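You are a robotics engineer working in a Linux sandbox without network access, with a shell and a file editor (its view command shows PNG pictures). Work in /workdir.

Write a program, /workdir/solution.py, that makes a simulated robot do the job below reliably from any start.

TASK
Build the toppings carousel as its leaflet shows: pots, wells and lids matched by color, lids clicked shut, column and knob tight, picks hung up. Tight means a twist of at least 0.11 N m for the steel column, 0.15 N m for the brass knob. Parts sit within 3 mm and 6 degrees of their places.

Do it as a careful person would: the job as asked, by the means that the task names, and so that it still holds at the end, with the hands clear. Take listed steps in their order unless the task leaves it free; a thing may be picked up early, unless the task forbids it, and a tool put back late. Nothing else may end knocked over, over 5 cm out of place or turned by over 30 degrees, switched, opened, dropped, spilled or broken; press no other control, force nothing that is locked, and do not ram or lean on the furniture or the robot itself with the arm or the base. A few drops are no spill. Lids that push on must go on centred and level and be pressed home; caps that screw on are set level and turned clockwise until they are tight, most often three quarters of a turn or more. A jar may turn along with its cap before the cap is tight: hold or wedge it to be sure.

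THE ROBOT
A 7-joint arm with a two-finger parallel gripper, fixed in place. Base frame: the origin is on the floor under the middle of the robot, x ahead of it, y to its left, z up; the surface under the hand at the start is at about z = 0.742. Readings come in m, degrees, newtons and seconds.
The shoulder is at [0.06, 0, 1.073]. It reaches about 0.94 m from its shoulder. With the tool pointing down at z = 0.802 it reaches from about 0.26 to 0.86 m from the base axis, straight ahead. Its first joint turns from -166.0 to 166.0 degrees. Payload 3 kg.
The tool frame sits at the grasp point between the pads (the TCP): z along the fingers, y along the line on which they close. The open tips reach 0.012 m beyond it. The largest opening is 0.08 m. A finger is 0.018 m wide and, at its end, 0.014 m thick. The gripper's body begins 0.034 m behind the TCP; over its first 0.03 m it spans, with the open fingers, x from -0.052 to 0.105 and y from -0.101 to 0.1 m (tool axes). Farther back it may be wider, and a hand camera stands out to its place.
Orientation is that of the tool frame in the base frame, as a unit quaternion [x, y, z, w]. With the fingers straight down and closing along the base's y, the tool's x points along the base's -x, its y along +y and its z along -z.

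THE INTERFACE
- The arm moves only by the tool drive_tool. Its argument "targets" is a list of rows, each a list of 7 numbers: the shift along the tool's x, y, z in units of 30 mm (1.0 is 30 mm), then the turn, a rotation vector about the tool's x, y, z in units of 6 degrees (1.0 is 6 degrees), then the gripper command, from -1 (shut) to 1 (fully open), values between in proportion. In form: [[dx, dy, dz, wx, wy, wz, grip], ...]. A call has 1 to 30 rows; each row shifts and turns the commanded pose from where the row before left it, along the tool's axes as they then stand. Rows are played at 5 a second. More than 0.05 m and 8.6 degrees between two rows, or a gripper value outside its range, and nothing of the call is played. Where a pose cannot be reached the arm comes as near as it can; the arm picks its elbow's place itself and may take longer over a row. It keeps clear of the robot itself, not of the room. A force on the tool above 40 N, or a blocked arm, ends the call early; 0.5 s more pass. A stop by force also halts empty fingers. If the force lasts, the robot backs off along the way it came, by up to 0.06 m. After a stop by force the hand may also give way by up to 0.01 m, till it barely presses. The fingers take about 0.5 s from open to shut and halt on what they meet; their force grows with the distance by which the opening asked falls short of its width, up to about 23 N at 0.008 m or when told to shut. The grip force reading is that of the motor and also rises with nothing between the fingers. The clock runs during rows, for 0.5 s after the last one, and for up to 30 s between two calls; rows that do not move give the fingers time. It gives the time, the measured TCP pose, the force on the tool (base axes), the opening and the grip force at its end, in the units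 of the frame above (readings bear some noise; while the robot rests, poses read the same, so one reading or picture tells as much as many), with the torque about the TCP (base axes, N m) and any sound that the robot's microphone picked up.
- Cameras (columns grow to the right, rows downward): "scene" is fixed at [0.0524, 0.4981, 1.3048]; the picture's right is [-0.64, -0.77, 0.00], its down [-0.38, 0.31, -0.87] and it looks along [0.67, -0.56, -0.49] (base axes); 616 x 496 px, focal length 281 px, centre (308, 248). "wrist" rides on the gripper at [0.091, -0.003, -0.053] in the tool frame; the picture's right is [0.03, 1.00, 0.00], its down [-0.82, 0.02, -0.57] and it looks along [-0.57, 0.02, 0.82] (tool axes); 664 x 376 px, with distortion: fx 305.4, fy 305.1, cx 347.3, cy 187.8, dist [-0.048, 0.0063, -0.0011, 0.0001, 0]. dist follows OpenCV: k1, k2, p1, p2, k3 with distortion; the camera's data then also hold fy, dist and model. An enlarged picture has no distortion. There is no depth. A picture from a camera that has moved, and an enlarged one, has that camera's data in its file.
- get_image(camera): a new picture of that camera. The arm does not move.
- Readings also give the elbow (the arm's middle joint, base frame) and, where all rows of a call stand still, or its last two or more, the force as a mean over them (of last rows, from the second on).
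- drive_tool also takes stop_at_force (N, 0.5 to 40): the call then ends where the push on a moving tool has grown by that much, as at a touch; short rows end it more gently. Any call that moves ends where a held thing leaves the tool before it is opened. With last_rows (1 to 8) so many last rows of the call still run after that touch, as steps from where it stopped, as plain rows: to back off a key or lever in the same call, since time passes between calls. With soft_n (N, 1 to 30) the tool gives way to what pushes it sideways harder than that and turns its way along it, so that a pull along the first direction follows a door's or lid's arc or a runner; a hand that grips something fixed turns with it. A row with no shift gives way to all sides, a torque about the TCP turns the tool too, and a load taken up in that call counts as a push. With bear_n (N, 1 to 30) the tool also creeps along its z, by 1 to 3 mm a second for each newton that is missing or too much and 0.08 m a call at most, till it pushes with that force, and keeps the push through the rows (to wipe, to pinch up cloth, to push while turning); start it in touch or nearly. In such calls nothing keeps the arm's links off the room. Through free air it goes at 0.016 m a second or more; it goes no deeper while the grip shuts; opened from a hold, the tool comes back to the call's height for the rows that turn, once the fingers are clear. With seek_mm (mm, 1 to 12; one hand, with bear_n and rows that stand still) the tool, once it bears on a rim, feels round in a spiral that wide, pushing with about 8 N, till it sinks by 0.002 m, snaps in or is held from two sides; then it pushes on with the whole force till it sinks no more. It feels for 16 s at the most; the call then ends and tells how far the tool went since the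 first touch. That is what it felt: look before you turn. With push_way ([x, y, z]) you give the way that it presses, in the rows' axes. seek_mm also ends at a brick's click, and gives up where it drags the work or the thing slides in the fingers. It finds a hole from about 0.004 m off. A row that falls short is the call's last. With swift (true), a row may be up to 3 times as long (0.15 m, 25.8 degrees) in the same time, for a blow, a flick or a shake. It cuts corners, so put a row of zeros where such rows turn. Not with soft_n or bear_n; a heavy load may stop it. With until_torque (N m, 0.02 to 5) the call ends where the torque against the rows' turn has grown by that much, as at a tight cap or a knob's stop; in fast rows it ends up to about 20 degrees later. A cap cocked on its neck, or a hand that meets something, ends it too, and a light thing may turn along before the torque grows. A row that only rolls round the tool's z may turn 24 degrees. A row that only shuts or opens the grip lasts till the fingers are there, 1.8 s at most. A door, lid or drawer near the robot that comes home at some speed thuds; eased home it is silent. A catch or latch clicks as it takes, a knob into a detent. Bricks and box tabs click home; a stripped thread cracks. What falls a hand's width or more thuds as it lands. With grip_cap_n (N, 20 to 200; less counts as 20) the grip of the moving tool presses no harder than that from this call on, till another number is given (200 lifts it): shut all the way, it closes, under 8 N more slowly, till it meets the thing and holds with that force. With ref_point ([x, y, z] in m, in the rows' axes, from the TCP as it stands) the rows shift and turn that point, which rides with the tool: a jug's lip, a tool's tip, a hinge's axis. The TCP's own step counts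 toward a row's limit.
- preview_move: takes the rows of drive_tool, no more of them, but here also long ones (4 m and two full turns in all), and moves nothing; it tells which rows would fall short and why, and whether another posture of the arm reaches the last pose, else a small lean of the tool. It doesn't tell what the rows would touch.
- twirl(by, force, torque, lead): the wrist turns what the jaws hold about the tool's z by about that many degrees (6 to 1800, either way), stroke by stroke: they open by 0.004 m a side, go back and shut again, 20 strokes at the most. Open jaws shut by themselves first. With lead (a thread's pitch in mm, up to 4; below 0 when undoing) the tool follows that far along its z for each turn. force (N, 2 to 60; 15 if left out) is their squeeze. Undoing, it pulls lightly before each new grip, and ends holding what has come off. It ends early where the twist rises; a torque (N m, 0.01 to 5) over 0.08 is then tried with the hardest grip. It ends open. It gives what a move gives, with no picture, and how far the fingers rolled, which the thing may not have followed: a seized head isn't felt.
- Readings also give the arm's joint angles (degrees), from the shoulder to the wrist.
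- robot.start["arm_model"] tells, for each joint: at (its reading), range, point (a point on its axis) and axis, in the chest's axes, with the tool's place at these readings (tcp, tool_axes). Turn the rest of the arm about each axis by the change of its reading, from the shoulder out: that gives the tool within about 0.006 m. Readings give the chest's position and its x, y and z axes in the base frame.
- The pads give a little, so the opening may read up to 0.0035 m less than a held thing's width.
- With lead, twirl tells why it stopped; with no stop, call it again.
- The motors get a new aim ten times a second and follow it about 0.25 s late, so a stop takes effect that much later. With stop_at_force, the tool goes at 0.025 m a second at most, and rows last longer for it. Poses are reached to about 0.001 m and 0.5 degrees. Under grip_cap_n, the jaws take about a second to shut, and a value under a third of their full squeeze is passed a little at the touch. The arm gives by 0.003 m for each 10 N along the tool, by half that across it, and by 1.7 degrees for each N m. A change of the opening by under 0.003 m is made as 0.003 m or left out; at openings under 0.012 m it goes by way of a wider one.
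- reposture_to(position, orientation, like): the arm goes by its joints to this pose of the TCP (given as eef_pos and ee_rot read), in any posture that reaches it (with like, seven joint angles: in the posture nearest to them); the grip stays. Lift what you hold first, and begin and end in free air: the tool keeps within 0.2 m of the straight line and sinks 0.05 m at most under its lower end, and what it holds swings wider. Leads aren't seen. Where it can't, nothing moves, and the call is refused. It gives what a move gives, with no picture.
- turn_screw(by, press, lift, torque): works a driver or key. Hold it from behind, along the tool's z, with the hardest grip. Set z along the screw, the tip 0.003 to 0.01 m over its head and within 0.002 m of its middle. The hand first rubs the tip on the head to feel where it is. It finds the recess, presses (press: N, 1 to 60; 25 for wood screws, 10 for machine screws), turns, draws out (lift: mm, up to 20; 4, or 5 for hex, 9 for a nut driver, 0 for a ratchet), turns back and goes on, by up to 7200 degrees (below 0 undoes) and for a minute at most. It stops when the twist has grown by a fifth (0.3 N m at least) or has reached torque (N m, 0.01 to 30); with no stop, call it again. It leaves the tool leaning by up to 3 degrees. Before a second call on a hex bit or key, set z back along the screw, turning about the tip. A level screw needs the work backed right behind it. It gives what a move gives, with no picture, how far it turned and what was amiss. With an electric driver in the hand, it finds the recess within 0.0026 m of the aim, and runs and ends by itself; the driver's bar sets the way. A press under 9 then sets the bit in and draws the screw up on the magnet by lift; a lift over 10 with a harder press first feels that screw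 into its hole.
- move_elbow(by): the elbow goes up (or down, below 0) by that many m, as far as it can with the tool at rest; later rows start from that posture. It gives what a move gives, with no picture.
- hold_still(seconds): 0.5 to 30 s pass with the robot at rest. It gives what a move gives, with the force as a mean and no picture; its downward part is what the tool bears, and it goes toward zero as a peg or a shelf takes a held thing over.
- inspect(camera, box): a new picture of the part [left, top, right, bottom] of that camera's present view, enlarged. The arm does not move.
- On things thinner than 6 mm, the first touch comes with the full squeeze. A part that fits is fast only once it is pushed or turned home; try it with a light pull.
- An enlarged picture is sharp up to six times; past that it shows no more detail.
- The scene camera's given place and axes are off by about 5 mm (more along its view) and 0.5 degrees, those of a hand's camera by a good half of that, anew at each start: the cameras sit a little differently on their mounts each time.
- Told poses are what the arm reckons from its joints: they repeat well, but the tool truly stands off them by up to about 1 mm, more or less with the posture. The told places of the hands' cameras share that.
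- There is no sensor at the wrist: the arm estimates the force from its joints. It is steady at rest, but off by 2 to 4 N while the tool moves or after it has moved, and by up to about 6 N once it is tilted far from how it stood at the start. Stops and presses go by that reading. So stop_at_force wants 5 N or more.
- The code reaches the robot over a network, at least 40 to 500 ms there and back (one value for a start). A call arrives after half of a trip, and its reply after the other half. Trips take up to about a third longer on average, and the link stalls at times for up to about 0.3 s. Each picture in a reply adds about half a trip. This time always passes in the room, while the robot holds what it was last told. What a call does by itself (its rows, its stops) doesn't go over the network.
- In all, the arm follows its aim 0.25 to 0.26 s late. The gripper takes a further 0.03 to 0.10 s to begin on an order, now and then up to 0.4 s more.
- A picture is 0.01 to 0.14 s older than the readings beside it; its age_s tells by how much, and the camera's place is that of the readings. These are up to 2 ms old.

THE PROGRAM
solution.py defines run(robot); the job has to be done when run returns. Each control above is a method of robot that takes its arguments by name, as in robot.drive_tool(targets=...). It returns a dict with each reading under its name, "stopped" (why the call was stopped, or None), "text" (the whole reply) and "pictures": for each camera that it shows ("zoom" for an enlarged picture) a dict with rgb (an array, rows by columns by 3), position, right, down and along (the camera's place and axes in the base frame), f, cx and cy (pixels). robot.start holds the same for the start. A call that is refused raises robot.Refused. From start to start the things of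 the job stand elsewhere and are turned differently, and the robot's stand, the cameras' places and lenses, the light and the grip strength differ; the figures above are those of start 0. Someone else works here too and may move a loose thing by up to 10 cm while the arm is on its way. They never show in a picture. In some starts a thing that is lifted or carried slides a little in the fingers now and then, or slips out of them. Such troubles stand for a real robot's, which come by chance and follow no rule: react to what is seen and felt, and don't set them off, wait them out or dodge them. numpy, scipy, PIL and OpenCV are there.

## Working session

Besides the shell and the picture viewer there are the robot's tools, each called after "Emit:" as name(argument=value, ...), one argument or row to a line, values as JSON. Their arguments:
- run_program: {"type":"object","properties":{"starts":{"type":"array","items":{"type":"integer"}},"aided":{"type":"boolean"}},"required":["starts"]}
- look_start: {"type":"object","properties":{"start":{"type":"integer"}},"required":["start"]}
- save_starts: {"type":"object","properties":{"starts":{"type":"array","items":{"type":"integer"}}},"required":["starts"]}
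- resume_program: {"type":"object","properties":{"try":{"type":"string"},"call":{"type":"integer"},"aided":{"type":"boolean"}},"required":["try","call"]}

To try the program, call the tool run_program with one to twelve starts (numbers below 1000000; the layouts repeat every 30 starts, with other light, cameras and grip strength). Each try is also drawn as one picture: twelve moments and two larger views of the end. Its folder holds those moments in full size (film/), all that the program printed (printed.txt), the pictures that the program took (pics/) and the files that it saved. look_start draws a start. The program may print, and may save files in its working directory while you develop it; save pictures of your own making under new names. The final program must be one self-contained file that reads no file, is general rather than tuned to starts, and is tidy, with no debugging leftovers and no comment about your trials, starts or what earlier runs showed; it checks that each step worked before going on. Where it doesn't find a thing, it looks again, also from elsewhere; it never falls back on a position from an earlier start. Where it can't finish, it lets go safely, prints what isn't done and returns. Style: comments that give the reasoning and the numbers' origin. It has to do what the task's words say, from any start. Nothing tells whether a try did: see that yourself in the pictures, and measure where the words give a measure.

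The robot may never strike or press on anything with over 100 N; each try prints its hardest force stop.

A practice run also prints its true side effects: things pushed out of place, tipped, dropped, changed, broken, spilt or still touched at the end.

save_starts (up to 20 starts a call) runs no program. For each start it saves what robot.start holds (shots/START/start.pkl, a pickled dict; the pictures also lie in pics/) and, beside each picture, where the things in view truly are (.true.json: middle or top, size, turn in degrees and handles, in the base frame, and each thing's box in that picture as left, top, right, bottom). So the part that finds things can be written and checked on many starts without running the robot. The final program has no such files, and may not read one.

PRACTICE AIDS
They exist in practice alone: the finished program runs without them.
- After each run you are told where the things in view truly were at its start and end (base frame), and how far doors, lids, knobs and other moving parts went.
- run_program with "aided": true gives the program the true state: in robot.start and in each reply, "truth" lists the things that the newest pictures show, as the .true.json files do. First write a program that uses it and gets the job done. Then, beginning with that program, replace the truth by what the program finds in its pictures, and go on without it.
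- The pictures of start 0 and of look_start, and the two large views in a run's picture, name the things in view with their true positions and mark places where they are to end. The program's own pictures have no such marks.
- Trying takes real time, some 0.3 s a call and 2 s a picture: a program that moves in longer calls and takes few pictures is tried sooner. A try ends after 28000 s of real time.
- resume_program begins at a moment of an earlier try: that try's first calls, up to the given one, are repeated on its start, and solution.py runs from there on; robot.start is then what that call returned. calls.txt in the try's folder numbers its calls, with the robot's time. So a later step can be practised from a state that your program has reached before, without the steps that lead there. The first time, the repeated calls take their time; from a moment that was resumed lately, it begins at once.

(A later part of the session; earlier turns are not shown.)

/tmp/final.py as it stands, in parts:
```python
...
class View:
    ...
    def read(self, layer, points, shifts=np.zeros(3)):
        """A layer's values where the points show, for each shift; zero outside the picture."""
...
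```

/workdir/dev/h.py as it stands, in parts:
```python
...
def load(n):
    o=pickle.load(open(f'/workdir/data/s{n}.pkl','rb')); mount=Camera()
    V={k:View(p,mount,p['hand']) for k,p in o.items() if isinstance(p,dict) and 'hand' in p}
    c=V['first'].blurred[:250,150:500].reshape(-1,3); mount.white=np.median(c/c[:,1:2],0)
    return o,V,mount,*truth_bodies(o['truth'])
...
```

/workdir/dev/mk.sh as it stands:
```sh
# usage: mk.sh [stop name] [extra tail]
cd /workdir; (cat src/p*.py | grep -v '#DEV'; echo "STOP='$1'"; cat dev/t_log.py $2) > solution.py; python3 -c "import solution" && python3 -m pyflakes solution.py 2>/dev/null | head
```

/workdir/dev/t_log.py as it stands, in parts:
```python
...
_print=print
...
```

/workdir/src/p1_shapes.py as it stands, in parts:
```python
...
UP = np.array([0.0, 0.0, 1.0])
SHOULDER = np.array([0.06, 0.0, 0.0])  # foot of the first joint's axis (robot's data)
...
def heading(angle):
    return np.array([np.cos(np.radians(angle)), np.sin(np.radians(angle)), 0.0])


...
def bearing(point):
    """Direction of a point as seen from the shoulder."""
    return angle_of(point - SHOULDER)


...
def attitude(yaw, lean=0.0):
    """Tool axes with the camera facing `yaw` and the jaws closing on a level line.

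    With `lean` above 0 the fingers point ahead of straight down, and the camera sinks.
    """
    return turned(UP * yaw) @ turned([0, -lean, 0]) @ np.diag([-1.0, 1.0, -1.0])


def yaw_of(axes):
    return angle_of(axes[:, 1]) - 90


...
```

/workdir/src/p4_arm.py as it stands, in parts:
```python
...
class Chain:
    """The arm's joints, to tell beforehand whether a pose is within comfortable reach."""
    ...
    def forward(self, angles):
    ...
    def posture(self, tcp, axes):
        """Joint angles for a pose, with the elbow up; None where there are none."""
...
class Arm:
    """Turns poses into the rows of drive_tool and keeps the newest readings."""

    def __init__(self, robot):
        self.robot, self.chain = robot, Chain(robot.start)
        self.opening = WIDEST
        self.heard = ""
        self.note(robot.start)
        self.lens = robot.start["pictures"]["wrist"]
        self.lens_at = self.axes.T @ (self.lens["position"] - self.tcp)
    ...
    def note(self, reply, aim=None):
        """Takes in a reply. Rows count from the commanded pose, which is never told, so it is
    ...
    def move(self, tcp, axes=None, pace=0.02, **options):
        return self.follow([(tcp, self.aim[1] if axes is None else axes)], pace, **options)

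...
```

Emit:
run_program(
  starts=[1237,2311,3452,4512,5717,6828,7939,8040,9153,10264,11375,12486],
)

```text
start 1237: the program ran to its end; ended at 1251 s after 727 calls; force stops 0; side effects: none; picture: runs/043_start1237/film.png
truly, at the start (base frame, m): carousel base middle [0.568, 0.118, 0.773], turned 6.0 degrees; brass ring middle [0.336, -0.003, 0.745], turned 87.0 degrees; bamboo turntable middle [0.696, 0.43, 0.755], turned -53.0 degrees; pick hanger middle [0.413, 0.086, 0.747], turned 175.0 degrees; red topping pot middle [0.465, 0.472, 0.763], turned 144.0 degrees; blue topping pot middle [0.518, 0.443, 0.763], turned 153.0 degrees; green topping pot middle [0.344, 0.312, 0.763], turned -150.0 degrees; yellow topping pot middle [0.562, 0.288, 0.763], turned -72.0 degrees; purple topping pot middle [0.428, 0.286, 0.763], turned -99.0 degrees; fruit pick middle [0.729, 0.002, 0.786], turned -145.0 degrees; fruit pick middle [0.743, -0.039, 0.786], turned -13.0 degrees; fruit pick middle [0.757, -0.08, 0.786], turned -137.0 degrees; steel column middle [0.713, 0.093, 0.793], turned 123.0 degrees; brass knob middle [0.711, 0.252, 0.751], turned 134.0 degrees; red pot lid middle [0.632, -0.078, 0.745], turned 64.0 degrees; blue pot lid middle [0.762, -0.177, 0.745], turned 112.0 degrees
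truly, at the end (base frame, m): bamboo turntable middle [0.568, 0.116, 0.782], turned -88.0 degrees; pick hanger middle [0.568, 0.118, 0.888], turned 171.0 degrees; red topping pot middle [0.509, 0.115, 0.796], turned 60.0 degrees; blue topping pot middle [0.552, 0.061, 0.796], turned 158.0 degrees; green topping pot middle [0.615, 0.085, 0.796], turned -75.0 degrees; yellow topping pot middle [0.612, 0.154, 0.796], turned -59.0 degrees; purple topping pot middle [0.547, 0.171, 0.796], turned 18.0 degrees; fruit pick middle [0.586, 0.105, 0.879], turned -47.0 degrees; fruit pick middle [0.571, 0.138, 0.879], turned -59.0 degrees; fruit pick middle [0.547, 0.109, 0.879], turned -179.0 degrees; steel column middle [0.568, 0.118, 0.852], turned 122.0 degrees; brass knob middle [0.568, 0.118, 0.907], turned 79.0 degrees; red pot lid middle [0.509, 0.115, 0.82], turned 86.0 degrees; blue pot lid middle [0.552, 0.061, 0.819], turned 115.0 degrees; green pot lid middle [0.615, 0.085, 0.819], turned -30.0 degrees; yellow pot lid middle [0.612, 0.154, 0.819], turned 32.0 degrees
The carousel is built.

start 2311: the program ran to its end; ended at 1459 s after 764 calls; force stops 0; side effects: none; picture: runs/043_start2311/film.png
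truly, at the start (base frame, m): carousel base middle [0.679, 0.043, 0.783], turned -6.0 degrees; brass ring middle [0.47, 0.061, 0.754], turned 126.0 degrees; bamboo turntable middle [0.828, 0.214, 0.764], turned -165.0 degrees; pick hanger middle [0.398, -0.06, 0.756], turned 163.0 degrees; red topping pot middle [0.672, 0.331, 0.773], turned -19.0 degrees; blue topping pot middle [0.659, 0.183, 0.773], turned 103.0 degrees; green topping pot middle [0.441, 0.113, 0.773], turned -19.0 degrees; yellow topping pot middle [0.618, 0.275, 0.773], turned 102.0 degrees; purple topping pot middle [0.512, 0.215, 0.773], turned 57.0 degrees; fruit pick middle [0.774, -0.116, 0.796], turned 171.0 degrees; fruit pick middle [0.773, -0.16, 0.796], turned 14.0 degrees; fruit pick middle [0.772, -0.204, 0.796], turned -49.0 degrees; steel column middle [0.764, -0.037, 0.802], turned 84.0 degrees; brass knob middle [0.812, -0.056, 0.76], turned 57.0 degrees; red pot lid middle [0.568, -0.223, 0.755], turned -127.0 degrees; blue pot lid middle [0.71, -0.113, 0.755], turned -29.0 degrees
truly, at the end (base frame, m): bamboo turntable middle [0.678, 0.043, 0.791], turned -175.0 degrees; pick hanger middle [0.679, 0.043, 0.898], turned -162.0 degrees; red topping pot middle [0.674, 0.101, 0.806], turned -143.0 degrees; blue topping pot middle [0.623, 0.057, 0.806], turned 164.0 degrees; green topping pot middle [0.648, -0.005, 0.806], turned 56.0 degrees; yellow topping pot middle [0.717, -0.001, 0.806], turned 154.0 degrees; purple topping pot middle [0.732, 0.066, 0.806], turned 62.0 degrees; fruit pick middle [0.699, 0.038, 0.889], turned 120.0 degrees; fruit pick middle [0.664, 0.027, 0.889], turned 157.0 degrees; fruit pick middle [0.672, 0.064, 0.889], turned -92.0 degrees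; steel column middle [0.679, 0.043, 0.861], turned -125.0 degrees; brass knob middle [0.679, 0.043, 0.917], turned -136.0 degrees; red pot lid middle [0.674, 0.101, 0.829], turned 79.0 degrees; blue pot lid middle [0.623, 0.057, 0.829], turned 13.0 degrees; green pot lid middle [0.648, -0.005, 0.829], turned 133.0 degrees; yellow pot lid middle [0.717, -0.001, 0.829], turned 126.0 degrees
The carousel is built.

start 3452: the program ran to its end; ended at 1288 s after 685 calls; force stops 0; side effects: none; picture: runs/043_start3452/film.png
truly, at the start (base frame, m): carousel base middle [0.597, 0.055, 0.772], turned 77.0 degrees; brass ring middle [0.648, -0.099, 0.741], turned 170.0 degrees; bamboo turntable middle [0.78, 0.284, 0.752], turned -82.0 degrees; pick hanger middle [0.405, -0.036, 0.743], turned 2.0 degrees; red topping pot middle [0.477, 0.44, 0.761], turned 75.0 degrees; blue topping pot middle [0.535, 0.326, 0.761], turned 74.0 degrees; green topping pot middle [0.638, 0.256, 0.761], turned -88.0 degrees; yellow topping pot middle [0.629, 0.359, 0.761], turned 90.0 degrees; purple topping pot middle [0.574, 0.206, 0.761], turned 74.0 degrees; fruit pick middle [0.771, -0.127, 0.785], turned 80.0 degrees; fruit pick middle [0.753, -0.171, 0.785], turned -56.0 degrees; fruit pick middle [0.735, -0.214, 0.785], turned 119.0 degrees; steel column middle [0.827, 0.1, 0.793], turned 71.0 degrees; brass knob middle [0.747, 0.119, 0.747], turned -153.0 degrees; red pot lid middle [0.602, -0.155, 0.742], turned 132.0 degrees; blue pot lid middle [0.733, 0.016, 0.742], turned 63.0 degrees
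truly, at the end (base frame, m): bamboo turntable middle [0.598, 0.055, 0.781], turned -91.0 degrees; pick hanger middle [0.598, 0.056, 0.895], turned 9.0 degrees; red topping pot middle [0.535, 0.057, 0.796], turned 41.0 degrees; blue topping pot middle [0.577, -0.004, 0.796], turned 123.0 degrees; green topping pot middle [0.648, 0.019, 0.796], turned -101.0 degrees; yellow topping pot middle [0.65, 0.093, 0.796], turned 129.0 degrees; purple topping pot middle [0.579, 0.117, 0.796], turned -75.0 degrees; fruit pick middle [0.616, 0.069, 0.885], turned -129.0 degrees; fruit pick middle [0.576, 0.064, 0.885], turned -103.0 degrees; fruit pick middle [0.603, 0.033, 0.885], turned 92.0 degrees; steel column middle [0.598, 0.056, 0.856], turned -35.0 degrees; brass knob middle [0.598, 0.056, 0.916], turned 52.0 degrees; red pot lid middle [0.535, 0.057, 0.821], turned 173.0 degrees; blue pot lid middle [0.577, -0.004, 0.821], turned 2.0 degrees; green pot lid middle [0.648, 0.019, 0.821], turned -136.0 degrees; yellow pot lid middle [0.65, 0.093, 0.821], turned 102.0 degrees
Mishap: the base is not where it was.
The carousel is built.

start 4512: the program ran to its end; ended at 1287 s after 734 calls; force stops 0; side effects: none; picture: runs/043_start4512/film.png
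truly, at the start (base frame, m): carousel base middle [0.482, 0.288, 0.772], turned 120.0 degrees; brass ring middle [0.531, 0.154, 0.741], turned 28.0 degrees; bamboo turntable middle [0.762, 0.466, 0.752], turned -86.0 degrees; pick hanger middle [0.664, 0.158, 0.744], turned 174.0 degrees; red topping pot middle [0.502, 0.466, 0.761], turned -113.0 degrees; blue topping pot middle [0.317, 0.337, 0.761], turned 146.0 degrees; green topping pot middle [0.606, 0.494, 0.761], turned -81.0 degrees; yellow topping pot middle [0.519, 0.561, 0.761], turned -135.0 degrees; purple topping pot middle [0.53, 0.401, 0.761], turned 87.0 degrees; fruit pick middle [0.734, 0.079, 0.786], turned 45.0 degrees; fruit pick middle [0.767, 0.046, 0.786], turned -94.0 degrees; fruit pick middle [0.8, 0.012, 0.786], turned -35.0 degrees; steel column middle [0.775, 0.243, 0.793], turned 77.0 degrees; brass knob middle [0.698, 0.258, 0.748], turned 49.0 degrees; red pot lid middle [0.444, 0.102, 0.742], turned -18.0 degrees; blue pot lid middle [0.56, -0.08, 0.742], turned -28.0 degrees
truly, at the end (base frame, m): bamboo turntable middle [0.481, 0.287, 0.781], turned -121.0 degrees; pick hanger middle [0.482, 0.288, 0.896], turned -177.0 degrees; red topping pot middle [0.428, 0.319, 0.797], turned -128.0 degrees; blue topping pot middle [0.433, 0.247, 0.797], turned 147.0 degrees; green topping pot middle [0.505, 0.23, 0.797], turned -68.0 degrees; yellow topping pot middle [0.543, 0.292, 0.797], turned -73.0 degrees; purple topping pot middle [0.494, 0.348, 0.797], turned 14.0 degrees; fruit pick middle [0.503, 0.278, 0.886], turned 103.0 degrees; fruit pick middle [0.481, 0.312, 0.886], turned -120.0 degrees; fruit pick middle [0.462, 0.276, 0.886], turned 118.0 degrees; steel column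 middle [0.482, 0.288, 0.857], turned -56.0 degrees; brass knob middle [0.482, 0.288, 0.917], turned 48.0 degrees; red pot lid middle [0.428, 0.319, 0.822], turned -121.0 degrees; blue pot lid middle [0.433, 0.247, 0.822], turned 14.0 degrees; green pot lid middle [0.505, 0.23, 0.822], turned -38.0 degrees; yellow pot lid middle [0.543, 0.292, 0.822], turned -113.0 degrees
The carousel is built.

start 5717: the program ran to its end; ended at 1298 s after 724 calls; force stops 0; side effects: none; picture: runs/043_start5717/film.png
truly, at the start (base frame, m): carousel base middle [0.538, 0.273, 0.772], turned -103.0 degrees; brass ring middle [0.624, 0.097, 0.742], turned -124.0 degrees; bamboo turntable middle [0.768, 0.498, 0.752], turned -92.0 degrees; pick hanger middle [0.576, -0.149, 0.744], turned 38.0 degrees; red topping pot middle [0.632, 0.399, 0.762], turned 88.0 degrees; blue topping pot middle [0.607, 0.617, 0.762], turned 68.0 degrees; green topping pot middle [0.491, 0.405, 0.762], turned 99.0 degrees; yellow topping pot middle [0.525, 0.494, 0.762], turned -12.0 degrees; purple topping pot middle [0.625, 0.535, 0.762], turned 98.0 degrees; fruit pick middle [0.837, 0.003, 0.786], turned -150.0 degrees; fruit pick middle [0.821, -0.041, 0.786], turned -157.0 degrees; fruit pick middle [0.805, -0.084, 0.786], turned 140.0 degrees; steel column middle [0.766, 0.287, 0.793], turned 141.0 degrees; brass knob middle [0.659, 0.273, 0.748], turned 72.0 degrees; red pot lid middle [0.689, 0.191, 0.742], turned 58.0 degrees; blue pot lid middle [0.333, 0.097, 0.742], turned -70.0 degrees
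truly, at the end (base frame, m): bamboo turntable middle [0.538, 0.272, 0.781], turned -129.0 degrees; pick hanger middle [0.539, 0.274, 0.895], turned 84.0 degrees; red topping pot middle [0.489, 0.311, 0.797], turned -7.0 degrees; blue topping pot middle [0.488, 0.239, 0.797], turned 32.0 degrees; green topping pot middle [0.554, 0.214, 0.797], turned -131.0 degrees; yellow topping pot middle [0.6, 0.271, 0.797], turned 60.0 degrees; purple topping pot middle [0.56, 0.332, 0.797], turned -172.0 degrees; fruit pick middle [0.53, 0.295, 0.885], turned 121.0 degrees; fruit pick middle [0.526, 0.255, 0.885], turned -17.0 degrees; fruit pick middle [0.562, 0.272, 0.885], turned 70.0 degrees; steel column middle [0.539, 0.273, 0.856], turned 14.0 degrees; brass knob middle [0.539, 0.273, 0.916], turned -50.0 degrees; red pot lid middle [0.489, 0.311, 0.821], turned -102.0 degrees; blue pot lid middle [0.488, 0.239, 0.821], turned -115.0 degrees; green pot lid middle [0.554, 0.214, 0.821], turned 101.0 degrees; yellow pot lid middle [0.6, 0.271, 0.821], turned -78.0 degrees
The carousel is built.

start 6828: the program ran to its end; ended at 265 s after 130 calls; force stops 0; side effects: carousel table is still touched; picture: runs/043_start6828/film.png
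truly, at the start (base frame, m): carousel base middle [0.387, 0.265, 0.783], turned -154.0 degrees; brass ring middle [0.53, 0.133, 0.752], turned -65.0 degrees; bamboo turntable middle [0.484, 0.646, 0.763], turned 50.0 degrees; pick hanger middle [0.555, 0.462, 0.754], turned -44.0 degrees; red topping pot middle [0.303, 0.435, 0.772], turned 53.0 degrees; blue topping pot middle [0.188, 0.627, 0.772], turned -11.0 degrees; green topping pot middle [0.404, 0.511, 0.772], turned 52.0 degrees; yellow topping pot middle [0.297, 0.555, 0.772], turned -146.0 degrees; purple topping pot middle [0.249, 0.496, 0.772], turned -67.0 degrees; fruit pick middle [0.747, 0.434, 0.797], turned 85.0 degrees; fruit pick middle [0.776, 0.396, 0.797], turned 51.0 degrees; fruit pick middle [0.804, 0.359, 0.797], turned -144.0 degrees; steel column middle [0.664, 0.537, 0.804], turned 159.0 degrees; brass knob middle [0.487, 0.434, 0.759], turned -1.0 degrees; red pot lid middle [0.73, 0.208, 0.753], turned -155.0 degrees; blue pot lid middle [0.547, 0.192, 0.753], turned 33.0 degrees
truly, at the end (base frame, m): carousel base middle [0.387, 0.265, 0.783], turned -154.0 degrees; brass ring middle [0.388, 0.266, 0.769], turned -56.0 degrees; bamboo turntable middle [0.658, 0.066, 1.085], turned -174.0 degrees; pick hanger middle [0.555, 0.462, 0.754], turned -44.0 degrees; red topping pot middle [0.303, 0.435, 0.772], turned 53.0 degrees; blue topping pot middle [0.188, 0.627, 0.772], turned -11.0 degrees; green topping pot middle [0.404, 0.511, 0.772], turned 52.0 degrees; yellow topping pot middle [0.297, 0.555, 0.772], turned -146.0 degrees; purple topping pot middle [0.249, 0.496, 0.772], turned -67.0 degrees; fruit pick middle [0.747, 0.434, 0.797], turned 85.0 degrees; fruit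 pick middle [0.776, 0.396, 0.797], turned 51.0 degrees; fruit pick middle [0.804, 0.359, 0.797], turned -144.0 degrees; steel column middle [0.664, 0.537, 0.804], turned 159.0 degrees; brass knob middle [0.487, 0.434, 0.759], turned -1.0 degrees; red pot lid middle [0.73, 0.208, 0.753], turned -155.0 degrees; blue pot lid middle [0.547, 0.192, 0.753], turned 33.0 degrees
Mishap: it found no way there; nothing moved.
Mishap: it found no way there; nothing moved.
Mishap: it found no way there; nothing moved.
Mishap: it found no way there; nothing moved.
Mishap: it found no way there; nothing moved.
Mishap: it found no way there; nothing moved.
Mishap: it found no way there; nothing moved.
Stopped: the turntable failed 7 times.
Stopped: it found no way there; nothing moved.
Not done: turntable, column, red pot, blue pot, green pot, yellow pot, purple pot, red lid, blue lid, green lid, yellow lid, purple lid, hanger, knob, first pick, second pick, third pick.

start 7939: the program ran to its end; ended at 1271 s after 698 calls; force stops 0; side effects: none; picture: runs/043_start7939/film.png
truly, at the start (base frame, m): carousel base middle [0.589, 0.202, 0.777], turned -66.0 degrees; brass ring middle [0.497, 0.124, 0.749], turned -163.0 degrees; bamboo turntable middle [0.789, 0.442, 0.759], turned -63.0 degrees; pick hanger middle [0.672, -0.04, 0.751], turned 73.0 degrees; red topping pot middle [0.517, 0.382, 0.767], turned 115.0 degrees; blue topping pot middle [0.616, 0.358, 0.767], turned 97.0 degrees; green topping pot middle [0.613, 0.439, 0.767], turned 138.0 degrees; yellow topping pot middle [0.382, 0.266, 0.767], turned -72.0 degrees; purple topping pot middle [0.576, 0.567, 0.767], turned 97.0 degrees; fruit pick middle [0.84, -0.048, 0.79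], turned -158.0 degrees; fruit pick middle [0.855, -0.089, 0.79], turned -21.0 degrees; fruit pick middle [0.87, -0.129, 0.79], turned -8.0 degrees; steel column middle [0.787, 0.183, 0.797], turned 69.0 degrees; brass knob middle [0.751, 0.283, 0.755], turned -87.0 degrees; red pot lid middle [0.419, -0.117, 0.75], turned 167.0 degrees; blue pot lid middle [0.701, 0.023, 0.75], turned -126.0 degrees
truly, at the end (base frame, m): bamboo turntable middle [0.59, 0.201, 0.786], turned -45.0 degrees; pick hanger middle [0.59, 0.202, 0.891], turned 100.0 degrees; red topping pot middle [0.548, 0.162, 0.8], turned 127.0 degrees; blue topping pot middle [0.615, 0.149, 0.8], turned 125.0 degrees; green topping pot middle [0.646, 0.21, 0.8], turned 155.0 degrees; yellow topping pot middle [0.598, 0.259, 0.8], turned 57.0 degrees; purple topping pot middle [0.538, 0.227, 0.8], turned 20.0 degrees; fruit pick middle [0.61, 0.204, 0.882], turned -134.0 degrees; fruit pick middle [0.575, 0.218, 0.882], turned -52.0 degrees; fruit pick middle [0.582, 0.181, 0.882], turned 107.0 degrees; steel column middle [0.589, 0.202, 0.855], turned -158.0 degrees; brass knob middle [0.589, 0.202, 0.91], turned -108.0 degrees; red pot lid middle [0.548, 0.162, 0.823], turned -161.0 degrees; blue pot lid middle [0.615, 0.149, 0.823], turned -91.0 degrees; green pot lid middle [0.646, 0.21, 0.823], turned 29.0 degrees; yellow pot lid middle [0.598, 0.259, 0.823], turned -159.0 degrees
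The carousel is built.

start 8040: the program ran to its end; ended at 1470 s after 725 calls; force stops 0; side effects: none; picture: runs/043_start8040/film.png
truly, at the start (base frame, m): carousel base middle [0.535, 0.091, 0.775], turned -80.0 degrees; brass ring middle [0.693, -0.206, 0.747], turned 169.0 degrees; bamboo turntable middle [0.786, 0.208, 0.757], turned -78.0 degrees; pick hanger middle [0.503, -0.038, 0.749], turned 35.0 degrees; red topping pot middle [0.409, 0.214, 0.765], turned -74.0 degrees; blue topping pot middle [0.638, 0.37, 0.765], turned 112.0 degrees; green topping pot middle [0.561, 0.254, 0.765], turned -139.0 degrees; yellow topping pot middle [0.393, 0.277, 0.765], turned -166.0 degrees; purple topping pot middle [0.651, 0.219, 0.765], turned 62.0 degrees; fruit pick middle [0.811, -0.105, 0.788], turned 75.0 degrees; fruit pick middle [0.805, -0.147, 0.788], turned -136.0 degrees; fruit pick middle [0.799, -0.189, 0.788], turned 127.0 degrees; steel column middle [0.782, 0.054, 0.794], turned 98.0 degrees; brass knob middle [0.685, 0.126, 0.753], turned 54.0 degrees; red pot lid middle [0.668, -0.088, 0.748], turned 44.0 degrees; blue pot lid middle [0.589, -0.173, 0.748], turned 33.0 degrees
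truly, at the end (base frame, m): bamboo turntable middle [0.531, 0.088, 0.783], turned -93.0 degrees; pick hanger middle [0.531, 0.09, 0.887], turned 44.0 degrees; red topping pot middle [0.475, 0.092, 0.797], turned -100.0 degrees; blue topping pot middle [0.51, 0.036, 0.797], turned -167.0 degrees; green topping pot middle [0.575, 0.053, 0.797], turned -77.0 degrees; yellow topping pot middle [0.579, 0.12, 0.797], turned -141.0 degrees; purple topping pot middle [0.516, 0.144, 0.797], turned -158.0 degrees; fruit pick middle [0.537, 0.109, 0.878], turned 95.0 degrees; fruit pick middle [0.547, 0.074, 0.878], turned -63.0 degrees; fruit pick middle [0.511, 0.084, 0.878], turned 82.0 degrees; steel column middle [0.531, 0.089, 0.852], turned -108.0 degrees; brass knob middle [0.531, 0.089, 0.906], turned -133.0 degrees; red pot lid middle [0.475, 0.092, 0.82], turned 88.0 degrees; blue pot lid middle [0.51, 0.036, 0.82], turned 69.0 degrees; green pot lid middle [0.575, 0.053, 0.82], turned 178.0 degrees; yellow pot lid middle [0.579, 0.12, 0.82], turned -31.0 degrees
Mishap: the ring is not where it was.
The carousel is built.

start 9153: the program ran to its end; ended at 1295 s after 740 calls; force stops 0; side effects: none; picture: runs/043_start9153/film.png
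truly, at the start (base frame, m): carousel base middle [0.574, 0.023, 0.769], turned -19.0 degrees; brass ring middle [0.667, -0.282, 0.739], turned -153.0 degrees; bamboo turntable middle [0.797, 0.379, 0.75], turned -105.0 degrees; pick hanger middle [0.448, 0.077, 0.741], turned -170.0 degrees; red topping pot middle [0.745, 0.207, 0.759], turned 26.0 degrees; blue topping pot middle [0.54, 0.124, 0.759], turned 77.0 degrees; green topping pot middle [0.532, 0.367, 0.759], turned -162.0 degrees; yellow topping pot middle [0.566, 0.289, 0.759], turned 175.0 degrees; purple topping pot middle [0.621, 0.171, 0.759], turned 65.0 degrees; fruit pick middle [0.799, -0.232, 0.783], turned 170.0 degrees; fruit pick middle [0.796, -0.278, 0.783], turned -10.0 degrees; fruit pick middle [0.793, -0.325, 0.783], turned 99.0 degrees; steel column middle [0.702, -0.013, 0.79], turned 91.0 degrees; brass knob middle [0.679, 0.047, 0.745], turned 170.0 degrees; red pot lid middle [0.448, -0.198, 0.74], turned -104.0 degrees; blue pot lid middle [0.559, -0.346, 0.74], turned 81.0 degrees
truly, at the end (base frame, m): bamboo turntable middle [0.572, 0.022, 0.778], turned -144.0 degrees; pick hanger middle [0.573, 0.023, 0.891], turned 178.0 degrees; red topping pot middle [0.537, 0.072, 0.794], turned -19.0 degrees; blue topping pot middle [0.514, 0.004, 0.794], turned 127.0 degrees; green topping pot middle [0.574, -0.039, 0.794], turned -146.0 degrees; yellow topping pot middle [0.632, 0.005, 0.794], turned -108.0 degrees; purple topping pot middle [0.608, 0.072, 0.794], turned 84.0 degrees; fruit pick middle [0.592, 0.011, 0.881], turned -117.0 degrees; fruit pick middle [0.575, 0.045, 0.881], turned -42.0 degrees; fruit pick middle [0.553, 0.011, 0.881], turned 67.0 degrees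; steel column middle [0.573, 0.023, 0.853], turned 77.0 degrees; brass knob middle [0.573, 0.023, 0.912], turned -102.0 degrees; red pot lid middle [0.538, 0.072, 0.818], turned 121.0 degrees; blue pot lid middle [0.514, 0.004, 0.818], turned 127.0 degrees; green pot lid middle [0.574, -0.039, 0.818], turned -46.0 degrees; yellow pot lid middle [0.632, 0.005, 0.818], turned 145.0 degrees
The carousel is built.

start 10264: the program ran to its end; ended at 1324 s after 729 calls; force stops 0; side effects: none; picture: runs/043_start10264/film.png
truly, at the start (base frame, m): carousel base middle [0.668, 0.137, 0.774], turned -90.0 degrees; brass ring middle [0.758, -0.009, 0.745], turned 41.0 degrees; bamboo turntable middle [0.819, 0.357, 0.755], turned -84.0 degrees; pick hanger middle [0.616, -0.077, 0.747], turned -176.0 degrees; red topping pot middle [0.664, 0.344, 0.764], turned 121.0 degrees; blue topping pot middle [0.583, 0.298, 0.764], turned 72.0 degrees; green topping pot middle [0.544, 0.247, 0.764], turned -132.0 degrees; yellow topping pot middle [0.691, 0.435, 0.764], turned -29.0 degrees; purple topping pot middle [0.522, 0.331, 0.764], turned 67.0 degrees; fruit pick middle [0.807, -0.114, 0.787], turned -138.0 degrees; fruit pick middle [0.792, -0.155, 0.787], turned -47.0 degrees; fruit pick middle [0.777, -0.197, 0.787], turned 161.0 degrees; steel column middle [0.835, 0.076, 0.794], turned 107.0 degrees; brass knob middle [0.764, 0.167, 0.751], turned -139.0 degrees; red pot lid middle [0.604, 0.0, 0.746], turned -106.0 degrees; blue pot lid middle [0.622, -0.211, 0.746], turned -172.0 degrees
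truly, at the end (base frame, m): bamboo turntable middle [0.666, 0.136, 0.783], turned -132.0 degrees; pick hanger middle [0.667, 0.137, 0.891], turned 168.0 degrees; red topping pot middle [0.624, 0.176, 0.798], turned 61.0 degrees; blue topping pot middle [0.616, 0.107, 0.798], turned 98.0 degrees; green topping pot middle [0.678, 0.078, 0.798], turned 5.0 degrees; yellow topping pot middle [0.725, 0.13, 0.798], turned 40.0 degrees; purple topping pot middle [0.692, 0.191, 0.798], turned 112.0 degrees; fruit pick middle [0.683, 0.122, 0.882], turned 166.0 degrees; fruit pick middle [0.671, 0.157, 0.882], turned 89.0 degrees; fruit pick middle [0.646, 0.129, 0.882], turned 120.0 degrees; steel column middle [0.667, 0.137, 0.854], turned -71.0 degrees; brass knob middle [0.667, 0.137, 0.911], turned -100.0 degrees; red pot lid middle [0.624, 0.176, 0.821], turned 167.0 degrees; blue pot lid middle [0.616, 0.107, 0.821], turned -125.0 degrees; green pot lid middle [0.678, 0.078, 0.821], turned -160.0 degrees; yellow pot lid middle [0.725, 0.13, 0.821], turned -58.0 degrees
The carousel is built.

start 11375: the program ran to its end; ended at 1415 s after 735 calls; force stops 1, the hardest at 59 N; side effects: none; picture: runs/043_start11375/film.png
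truly, at the start (base frame, m): carousel base middle [0.718, 0.123, 0.768], turned -75.0 degrees; brass ring middle [0.499, 0.155, 0.738], turned -106.0 degrees; bamboo turntable middle [0.831, 0.318, 0.749], turned -69.0 degrees; pick hanger middle [0.833, -0.255, 0.74], turned -74.0 degrees; red topping pot middle [0.593, 0.4, 0.758], turned -121.0 degrees; blue topping pot middle [0.504, 0.434, 0.758], turned 53.0 degrees; green topping pot middle [0.702, 0.521, 0.758], turned -147.0 degrees; yellow topping pot middle [0.589, 0.202, 0.758], turned 103.0 degrees; purple topping pot middle [0.601, 0.315, 0.758], turned -82.0 degrees; fruit pick middle [0.865, -0.006, 0.782], turned -30.0 degrees; fruit pick middle [0.844, -0.048, 0.782], turned -134.0 degrees; fruit pick middle [0.823, -0.089, 0.782], turned -4.0 degrees; steel column middle [0.771, -0.025, 0.789], turned 90.0 degrees; brass knob middle [0.825, 0.132, 0.744], turned 121.0 degrees; red pot lid middle [0.44, -0.022, 0.739], turned -90.0 degrees; blue pot lid middle [0.522, 0.066, 0.739], turned -10.0 degrees
truly, at the end (base frame, m): bamboo turntable middle [0.72, 0.122, 0.777], turned -85.0 degrees; pick hanger middle [0.72, 0.123, 0.891], turned -39.0 degrees; red topping pot middle [0.659, 0.118, 0.793], turned 161.0 degrees; blue topping pot middle [0.705, 0.062, 0.793], turned 63.0 degrees; green topping pot middle [0.771, 0.091, 0.793], turned -72.0 degrees; yellow topping pot middle [0.765, 0.163, 0.793], turned 148.0 degrees; purple topping pot middle [0.695, 0.179, 0.793], turned 39.0 degrees; fruit pick middle [0.712, 0.143, 0.881], turned 68.0 degrees; fruit pick middle [0.705, 0.105, 0.881], turned -105.0 degrees; fruit pick middle [0.742, 0.119, 0.881], turned -23.0 degrees; steel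 column middle [0.72, 0.123, 0.852], turned -36.0 degrees; brass knob middle [0.72, 0.123, 0.911], turned 105.0 degrees; red pot lid middle [0.659, 0.118, 0.817], turned -162.0 degrees; blue pot lid middle [0.705, 0.062, 0.817], turned 5.0 degrees; green pot lid middle [0.771, 0.091, 0.817], turned -3.0 degrees; yellow pot lid middle [0.765, 0.163, 0.817], turned -48.0 degrees
The carousel is built.

start 12486: the program ran to its end; ended at 1540 s after 745 calls; force stops 0; side effects: none; picture: runs/043_start12486/film.png
truly, at the start (base frame, m): carousel base middle [0.65, 0.203, 0.775], turned 118.0 degrees; brass ring middle [0.441, -0.042, 0.745], turned 178.0 degrees; bamboo turntable middle [0.762, 0.41, 0.756], turned -82.0 degrees; pick hanger middle [0.716, -0.13, 0.747], turned -27.0 degrees; red topping pot middle [0.612, 0.488, 0.765], turned 131.0 degrees; blue topping pot middle [0.554, 0.367, 0.765], turned 106.0 degrees; green topping pot middle [0.416, 0.349, 0.765], turned 8.0 degrees; yellow topping pot middle [0.563, 0.543, 0.765], turned -176.0 degrees; purple topping pot middle [0.468, 0.292, 0.765], turned 72.0 degrees; fruit pick middle [0.783, -0.034, 0.789], turned -5.0 degrees; fruit pick middle [0.797, -0.078, 0.789], turned 155.0 degrees; fruit pick middle [0.812, -0.121, 0.789], turned -153.0 degrees; steel column middle [0.792, 0.15, 0.796], turned 99.0 degrees; brass knob middle [0.812, 0.233, 0.752], turned 101.0 degrees; red pot lid middle [0.457, 0.107, 0.746], turned 115.0 degrees; blue pot lid middle [0.487, 0.024, 0.746], turned 49.0 degrees
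truly, at the end (base frame, m): bamboo turntable middle [0.652, 0.203, 0.784], turned -99.0 degrees; pick hanger middle [0.653, 0.204, 0.897], turned -9.0 degrees; red topping pot middle [0.592, 0.213, 0.8], turned 84.0 degrees; blue topping pot middle [0.624, 0.15, 0.8], turned 100.0 degrees; green topping pot middle [0.695, 0.161, 0.8], turned 131.0 degrees; yellow topping pot middle [0.707, 0.232, 0.8], turned -98.0 degrees; purple topping pot middle [0.642, 0.266, 0.8], turned -162.0 degrees; fruit pick middle [0.65, 0.181, 0.887], turned 140.0 degrees; fruit pick middle [0.673, 0.212, 0.887], turned 125.0 degrees; fruit pick middle [0.634, 0.22, 0.887], turned 172.0 degrees; steel column middle [0.653, 0.204, 0.858], turned 122.0 degrees; brass knob middle [0.653, 0.204, 0.917], turned -4.0 degrees; red pot lid middle [0.592, 0.213, 0.824], turned 40.0 degrees; blue pot lid middle [0.624, 0.15, 0.824], turned 69.0 degrees; green pot lid middle [0.695, 0.161, 0.824], turned -6.0 degrees; yellow pot lid middle [0.707, 0.232, 0.824], turned -148.0 degrees
The carousel is built.
```

View /workdir/runs/043_start6828/film.png

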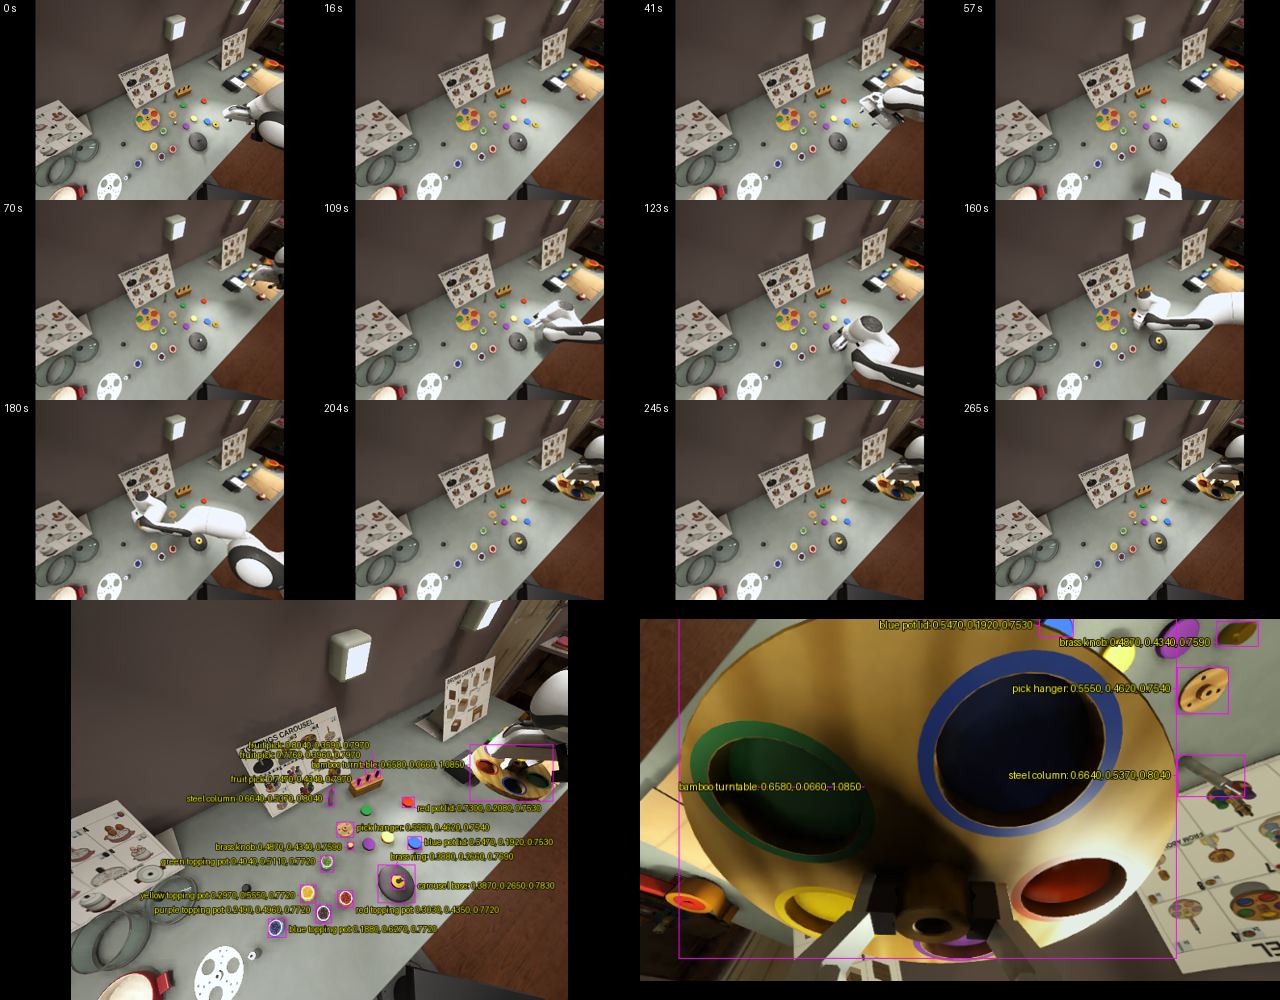

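```bash
cd /workdir && sed -n '70,130p' runs/043_start6828/calls.txt | sed 's/drive_tool/d/;s/ s / /' | tr '\n' ';'; echo; ls runs/043_start6828/pics | tail -8; grep -c "no way there" runs/*/log.txt | grep -v ":0"; grep -h reposture runs/0[23]*/log.txt | wc -l; grep -h "DONE ring\|DONE turn\|repost" runs/*_start{18,48,78,108,138,168,198}/log.txt 2>/dev/null | cut -c1-110 | tail -12
```

```text
70 146.5 d;71 146.7 inspect;72 149.0 d;73 149.1 inspect;74 150.6 d;75 151.9 d;76 152.0 inspect;77 153.3 d;78 160.1 d;79 160.3 inspect;80 161.2 d;81 163.2 d;82 164.8 d;83 166.1 d;84 170.6 d;85 170.7 inspect;86 173.3 d;87 174.1 d;88 174.9 d;89 175.1 inspect;90 177.3 d;91 178.5 d;92 178.6 inspect;93 179.9 d;94 185.6 d;95 191.5 d;96 192.8 d;97 192.9 inspect;98 200.2 d;99 204.2 d;100 205.5 d;101 205.7 inspect;102 210.4 d;103 214.4 d;104 215.8 d;105 215.9 inspect;106 220.5 d;107 224.6 d;108 225.9 d;109 226.0 inspect;110 230.6 d;111 234.6 d;112 235.9 d;113 236.1 inspect;114 240.6 d;115 244.7 d;116 246.0 d;117 246.1 inspect;118 250.7 d;119 254.8 d;120 256.1 d;121 260.4 d;122 264.4 d;
130_zoom.json
130_zoom.png
135_zoom.json
135_zoom.png
141_zoom.json
141_zoom.png
147_zoom.json
147_zoom.png
221
 141 DONE ring call 63 j [ 38 -15  -3 159  -1  36 -36]
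 216 DONE turntable call 113 j [ 43 -15 -11 154  -4  40 -66]
 563    c280 reposture_to  [ 450.2  224.  1097.4] w79.5 F [ 0.2 -1.  -0.9]   
 624    c313 reposture_to  [ 387.1  308.1 1097.3] w80.1 F [-2.5 -0.3  1.2]   
 943    c522 reposture_to  [ 338.8  353.  1096.6] w80.1 F [ 0.8 -1.8  0.1]   
 322 DONE ring call 134 j [ 53 -15 -18 156  -7  38 -25]
 451 DONE turntable call 212 j [  7 -18  27 153  12  43 -64]
 751    c348 reposture_to  [ 393.3  498.3 1098. ] w79.6 F [ 0.7  1.2 -2.1]   
 928    c461 reposture_to  [ 576.1  304.8 1098.2] w0.0 F [ 1.3  1.7 -1.7]   
1108    c572 reposture_to  [ 553.4  341.8 1098.3] w79.6 F [-0.2  1.9 -1.9]   
1178    c616 reposture_to  [ 598.6  264.9 1098.4] w60.8 F [-0.4  1.6 -2.8]   
1493    c762 reposture_to  [ 519.5  386.  1098.1] w80.0 F [-0.9  2.3 -2.7]   
```

```bash
cd /workdir && cat > /tmp/t6.py <<'E'
def run(robot):
    r=robot.start
    a=Arm.__new__(Arm); a.robot=robot; a.opening=0; a.heard=''; a.note(r)
    S=pickle.load(open('/workdir/runs/038_start200/state1.pkl','rb'))['start']; a.chain=Chain(S)
    _print('j',np.array(a.joints),a.tcp*1000,'yaw %.0f'%yaw_of(a.axes),a.axes[:,2],a.askew,a.stopped,r['text'][-100:])
    now=bearing(a.tcp); here=SHOULDER+heading(now)*.6+UP*1.097
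    a.move(a.tcp+UP*.08); a.move(here); a.move(here,attitude(now)); _print('j',np.array(a.joints),a.stopped)
    for d in (0,180,150,120,90,45,-45,-90):
        like=a.chain.posture(here,attitude(now+d))
        if like is None: _print(d,'none'); continue
        try:
            a.note(robot.reposture_to(position=here.tolist(),like=like.tolist(),orientation=Rotation.from_matrix(attitude(now+d)).as_quat().tolist())); _print(d,'ok',np.array(a.joints))
            like=a.chain.posture(here,attitude(now)); a.note(robot.reposture_to(position=here.tolist(),like=like.tolist(),orientation=Rotation.from_matrix(attitude(now)).as_quat().tolist()))
        except robot.Refused as e: _print(d,like,e)
E
bash dev/mk.sh "" "/tmp/t6.py"
```

```text
(no output)
```

Emit:
resume_program(
  try="043_start6828",
  call=94,
)

```text
start 6828: the program ran to its end; ended at 243 s after 19 calls; force stops 0; side effects: carousel table is still touched; picture: runs/044_start6828/film.png
truly, at the start (base frame, m): carousel base middle [0.387, 0.265, 0.783], turned -154.0 degrees; brass ring middle [0.53, 0.133, 0.752], turned -65.0 degrees; bamboo turntable middle [0.484, 0.646, 0.763], turned 50.0 degrees; pick hanger middle [0.555, 0.462, 0.754], turned -44.0 degrees; red topping pot middle [0.303, 0.435, 0.772], turned 53.0 degrees; blue topping pot middle [0.188, 0.627, 0.772], turned -11.0 degrees; green topping pot middle [0.404, 0.511, 0.772], turned 52.0 degrees; yellow topping pot middle [0.297, 0.555, 0.772], turned -146.0 degrees; purple topping pot middle [0.249, 0.496, 0.772], turned -67.0 degrees; fruit pick middle [0.747, 0.434, 0.797], turned 85.0 degrees; fruit pick middle [0.776, 0.396, 0.797], turned 51.0 degrees; fruit pick middle [0.804, 0.359,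 0.797], turned -144.0 degrees; steel column middle [0.664, 0.537, 0.804], turned 159.0 degrees; brass knob middle [0.487, 0.434, 0.759], turned -1.0 degrees; red pot lid middle [0.73, 0.208, 0.753], turned -155.0 degrees; blue pot lid middle [0.547, 0.192, 0.753], turned 33.0 degrees
truly, at the end (base frame, m): carousel base middle [0.387, 0.265, 0.783], turned -154.0 degrees; brass ring middle [0.388, 0.266, 0.769], turned -56.0 degrees; bamboo turntable middle [0.526, 0.378, 1.085], turned -141.0 degrees; pick hanger middle [0.555, 0.462, 0.754], turned -44.0 degrees; red topping pot middle [0.303, 0.435, 0.772], turned 53.0 degrees; blue topping pot middle [0.188, 0.627, 0.772], turned -11.0 degrees; green topping pot middle [0.404, 0.511, 0.772], turned 52.0 degrees; yellow topping pot middle [0.297, 0.555, 0.772], turned -146.0 degrees; purple topping pot middle [0.249, 0.496, 0.772], turned -67.0 degrees; steel column middle [0.664, 0.537, 0.804], turned 159.0 degrees; brass knob middle [0.487, 0.434, 0.759], turned -1.0 degrees; blue pot lid middle [0.547, 0.192, 0.753], turned 33.0 degrees; yellow pot lid middle [0.55, 0.295, 0.753], turned -57.0 degrees; purple pot lid middle [0.509, 0.364, 0.753], turned -24.0 degrees; pick block middle [0.776, 0.396, 0.775], turned -53.0 degrees
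j [ -63.1   11.5   99.   151.5  -21.6   32.  -125.5] [388.  266.  894.6] yaw -180 [ 0.  0. -1.] 102.14120943675884  
chest position: [-0.0, 0.0, 1.0731]
chest axes: [[1.0, 0.0, 0.0], [0.0, 1.0, 0.0], [0.0, 0.0, 1.0]]
j [ -4.7  11.7  47.1 104.1  -9.1  68.2   6. ] 
0 ok [ 37.4   8.1   1.8 104.3  -0.3  67.8   0. ]
180 ok [  37.9    8.     1.1  104.4    0.    67.7 -179.7]
150 ok [  33.4    8.1    5.9  104.2   -0.9   67.8 -149.5]
120 ok [  36.8    8.2    2.4  104.2   -0.5   67.9 -119.5]
90 ok [ 35.    8.    4.3 104.5  -0.7  67.4 -89.2]
45 ok [ 35.4   8.    3.8 104.3  -0.8  67.7 -44.1]
-45 ok [ 38.8   8.2   0.2 104.2  -0.2  67.8  45. ]
-90 ok [ 39.5   8.   -0.4 104.4  -0.1  67.5  90. ]
```

```bash
cd /workdir && cat > /tmp/t6.py <<'E'
def run(robot):
    r=robot.start
    a=Arm.__new__(Arm); a.robot=robot; a.opening=0; a.heard=''; a.note(r)
    S=pickle.load(open('/workdir/runs/038_start200/state1.pkl','rb'))['start']; a.chain=Chain(S)
    def st(t): _print(t,'j',np.array(a.joints),a.tcp*1000,'yaw %.0f'%yaw_of(a.axes),'elbow',a.reply['elbow'],a.stopped)
    st('now'); now=bearing(a.tcp); here=SHOULDER+heading(now)*.6+UP*1.097
    def rp(yaw):
        like=a.chain.posture(here,attitude(yaw))
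        P=np.array([a.chain.forward(q)[0] for q in np.linspace(a.joints,like,11)])
        _print('  like',like,'dev %.3f sink %.3f'%(np.linalg.norm(P-here,axis=1).max(),here[2]-P[:,2].min()))
        try: a.note(robot.reposture_to(position=here.tolist(),like=like.tolist(),orientation=Rotation.from_matrix(attitude(yaw)).as_quat().tolist())); st('ok'); return True
        except robot.Refused as e: _print('  ',e)
    rp(180)
    for k in range(2):
        try: a.note(robot.move_elbow(by=.3)); st('elbow')
        except robot.Refused as e: _print('  ',e)
    rp(180)
E
bash dev/mk.sh "" "/tmp/t6.py"
```

```text
(no output)
```

Emit:
resume_program(
  try="043_start6828",
  call=95,
)

```text
start 6828: the program ran to its end; ended at 194 s after 4 calls; force stops 0; side effects: carousel table is still touched; picture: runs/045_start6828/film.png
truly, at the start (base frame, m): carousel base middle [0.387, 0.265, 0.783], turned -154.0 degrees; brass ring middle [0.53, 0.133, 0.752], turned -65.0 degrees; bamboo turntable middle [0.484, 0.646, 0.763], turned 50.0 degrees; pick hanger middle [0.555, 0.462, 0.754], turned -44.0 degrees; red topping pot middle [0.303, 0.435, 0.772], turned 53.0 degrees; blue topping pot middle [0.188, 0.627, 0.772], turned -11.0 degrees; green topping pot middle [0.404, 0.511, 0.772], turned 52.0 degrees; yellow topping pot middle [0.297, 0.555, 0.772], turned -146.0 degrees; purple topping pot middle [0.249, 0.496, 0.772], turned -67.0 degrees; fruit pick middle [0.747, 0.434, 0.797], turned 85.0 degrees; fruit pick middle [0.776, 0.396, 0.797], turned 51.0 degrees; fruit pick middle [0.804, 0.359, 0.797], turned -144.0 degrees; steel column middle [0.664, 0.537, 0.804], turned 159.0 degrees; brass knob middle [0.487, 0.434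, 0.759], turned -1.0 degrees; red pot lid middle [0.73, 0.208, 0.753], turned -155.0 degrees; blue pot lid middle [0.547, 0.192, 0.753], turned 33.0 degrees
truly, at the end (base frame, m): carousel base middle [0.387, 0.265, 0.783], turned -154.0 degrees; brass ring middle [0.388, 0.266, 0.769], turned -56.0 degrees; bamboo turntable middle [0.526, 0.378, 1.084], turned -141.0 degrees; pick hanger middle [0.555, 0.462, 0.754], turned -44.0 degrees; red topping pot middle [0.303, 0.435, 0.772], turned 53.0 degrees; blue topping pot middle [0.188, 0.627, 0.772], turned -11.0 degrees; green topping pot middle [0.404, 0.511, 0.772], turned 52.0 degrees; yellow topping pot middle [0.297, 0.555, 0.772], turned -146.0 degrees; purple topping pot middle [0.249, 0.496, 0.772], turned -67.0 degrees; steel column middle [0.664, 0.537, 0.804], turned 159.0 degrees; brass knob middle [0.487, 0.434, 0.759], turned -1.0 degrees; blue pot lid middle [0.547, 0.192, 0.753], turned 33.0 degrees; yellow pot lid middle [0.55, 0.295, 0.753], turned -57.0 degrees; purple pot lid middle [0.509, 0.364, 0.753], turned -24.0 degrees; pick block middle [0.776, 0.396, 0.775], turned -53.0 degrees
now j [-79.5 -19.3 111.3 103.9  19.2  70.  -12.9] [ 526.6  378.1 1096. ] yaw 39 elbow [0.111, 0.1449, 1.3611] 
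  like [  39.     8.1    0.   104.4    0.    67.6 -141. ] dev 0.117 sink 0.001
   it found no way there; nothing moved
elbow j [-85.9 -15.1 119.7 104.2  14.1  68.7  -9.4] [ 526.4  377.7 1095.7] yaw 39 elbow [0.1229, 0.127, 1.3671] out of reach
elbow j [-113.4   -9.1  150.6  104.5    4.8   67.6   -3.2] [ 526.3  377.6 1096.1] yaw 39 elbow [0.145, 0.095, 1.374] out of reach
  like [  39.     8.1    0.   104.4    0.    67.6 -141. ] dev 0.085 sink 0.000
   it found no way there; nothing moved
```

```bash
cd /workdir && python3 - <<'E'
s=open('/tmp/t6.py').read()
s=s[:s.index("    rp(180)")]+'''    like=a.chain.posture(here,attitude(180))
    for q in np.linspace(a.joints,like,4)[1:]:
        p,ax=a.chain.forward(q)[:2]
        try: a.note(robot.reposture_to(position=p.tolist(),like=q.tolist(),orientation=Rotation.from_matrix(ax).as_quat().tolist())); st('ok %s'%q); _print(a.axes[:,2]*57)
        except robot.Refused as e: _print('  ',q,e)
'''
open('/tmp/t6.py','w').write(s)
E
bash dev/mk.sh "" "/tmp/t6.py"
```

```text
(no output)
```

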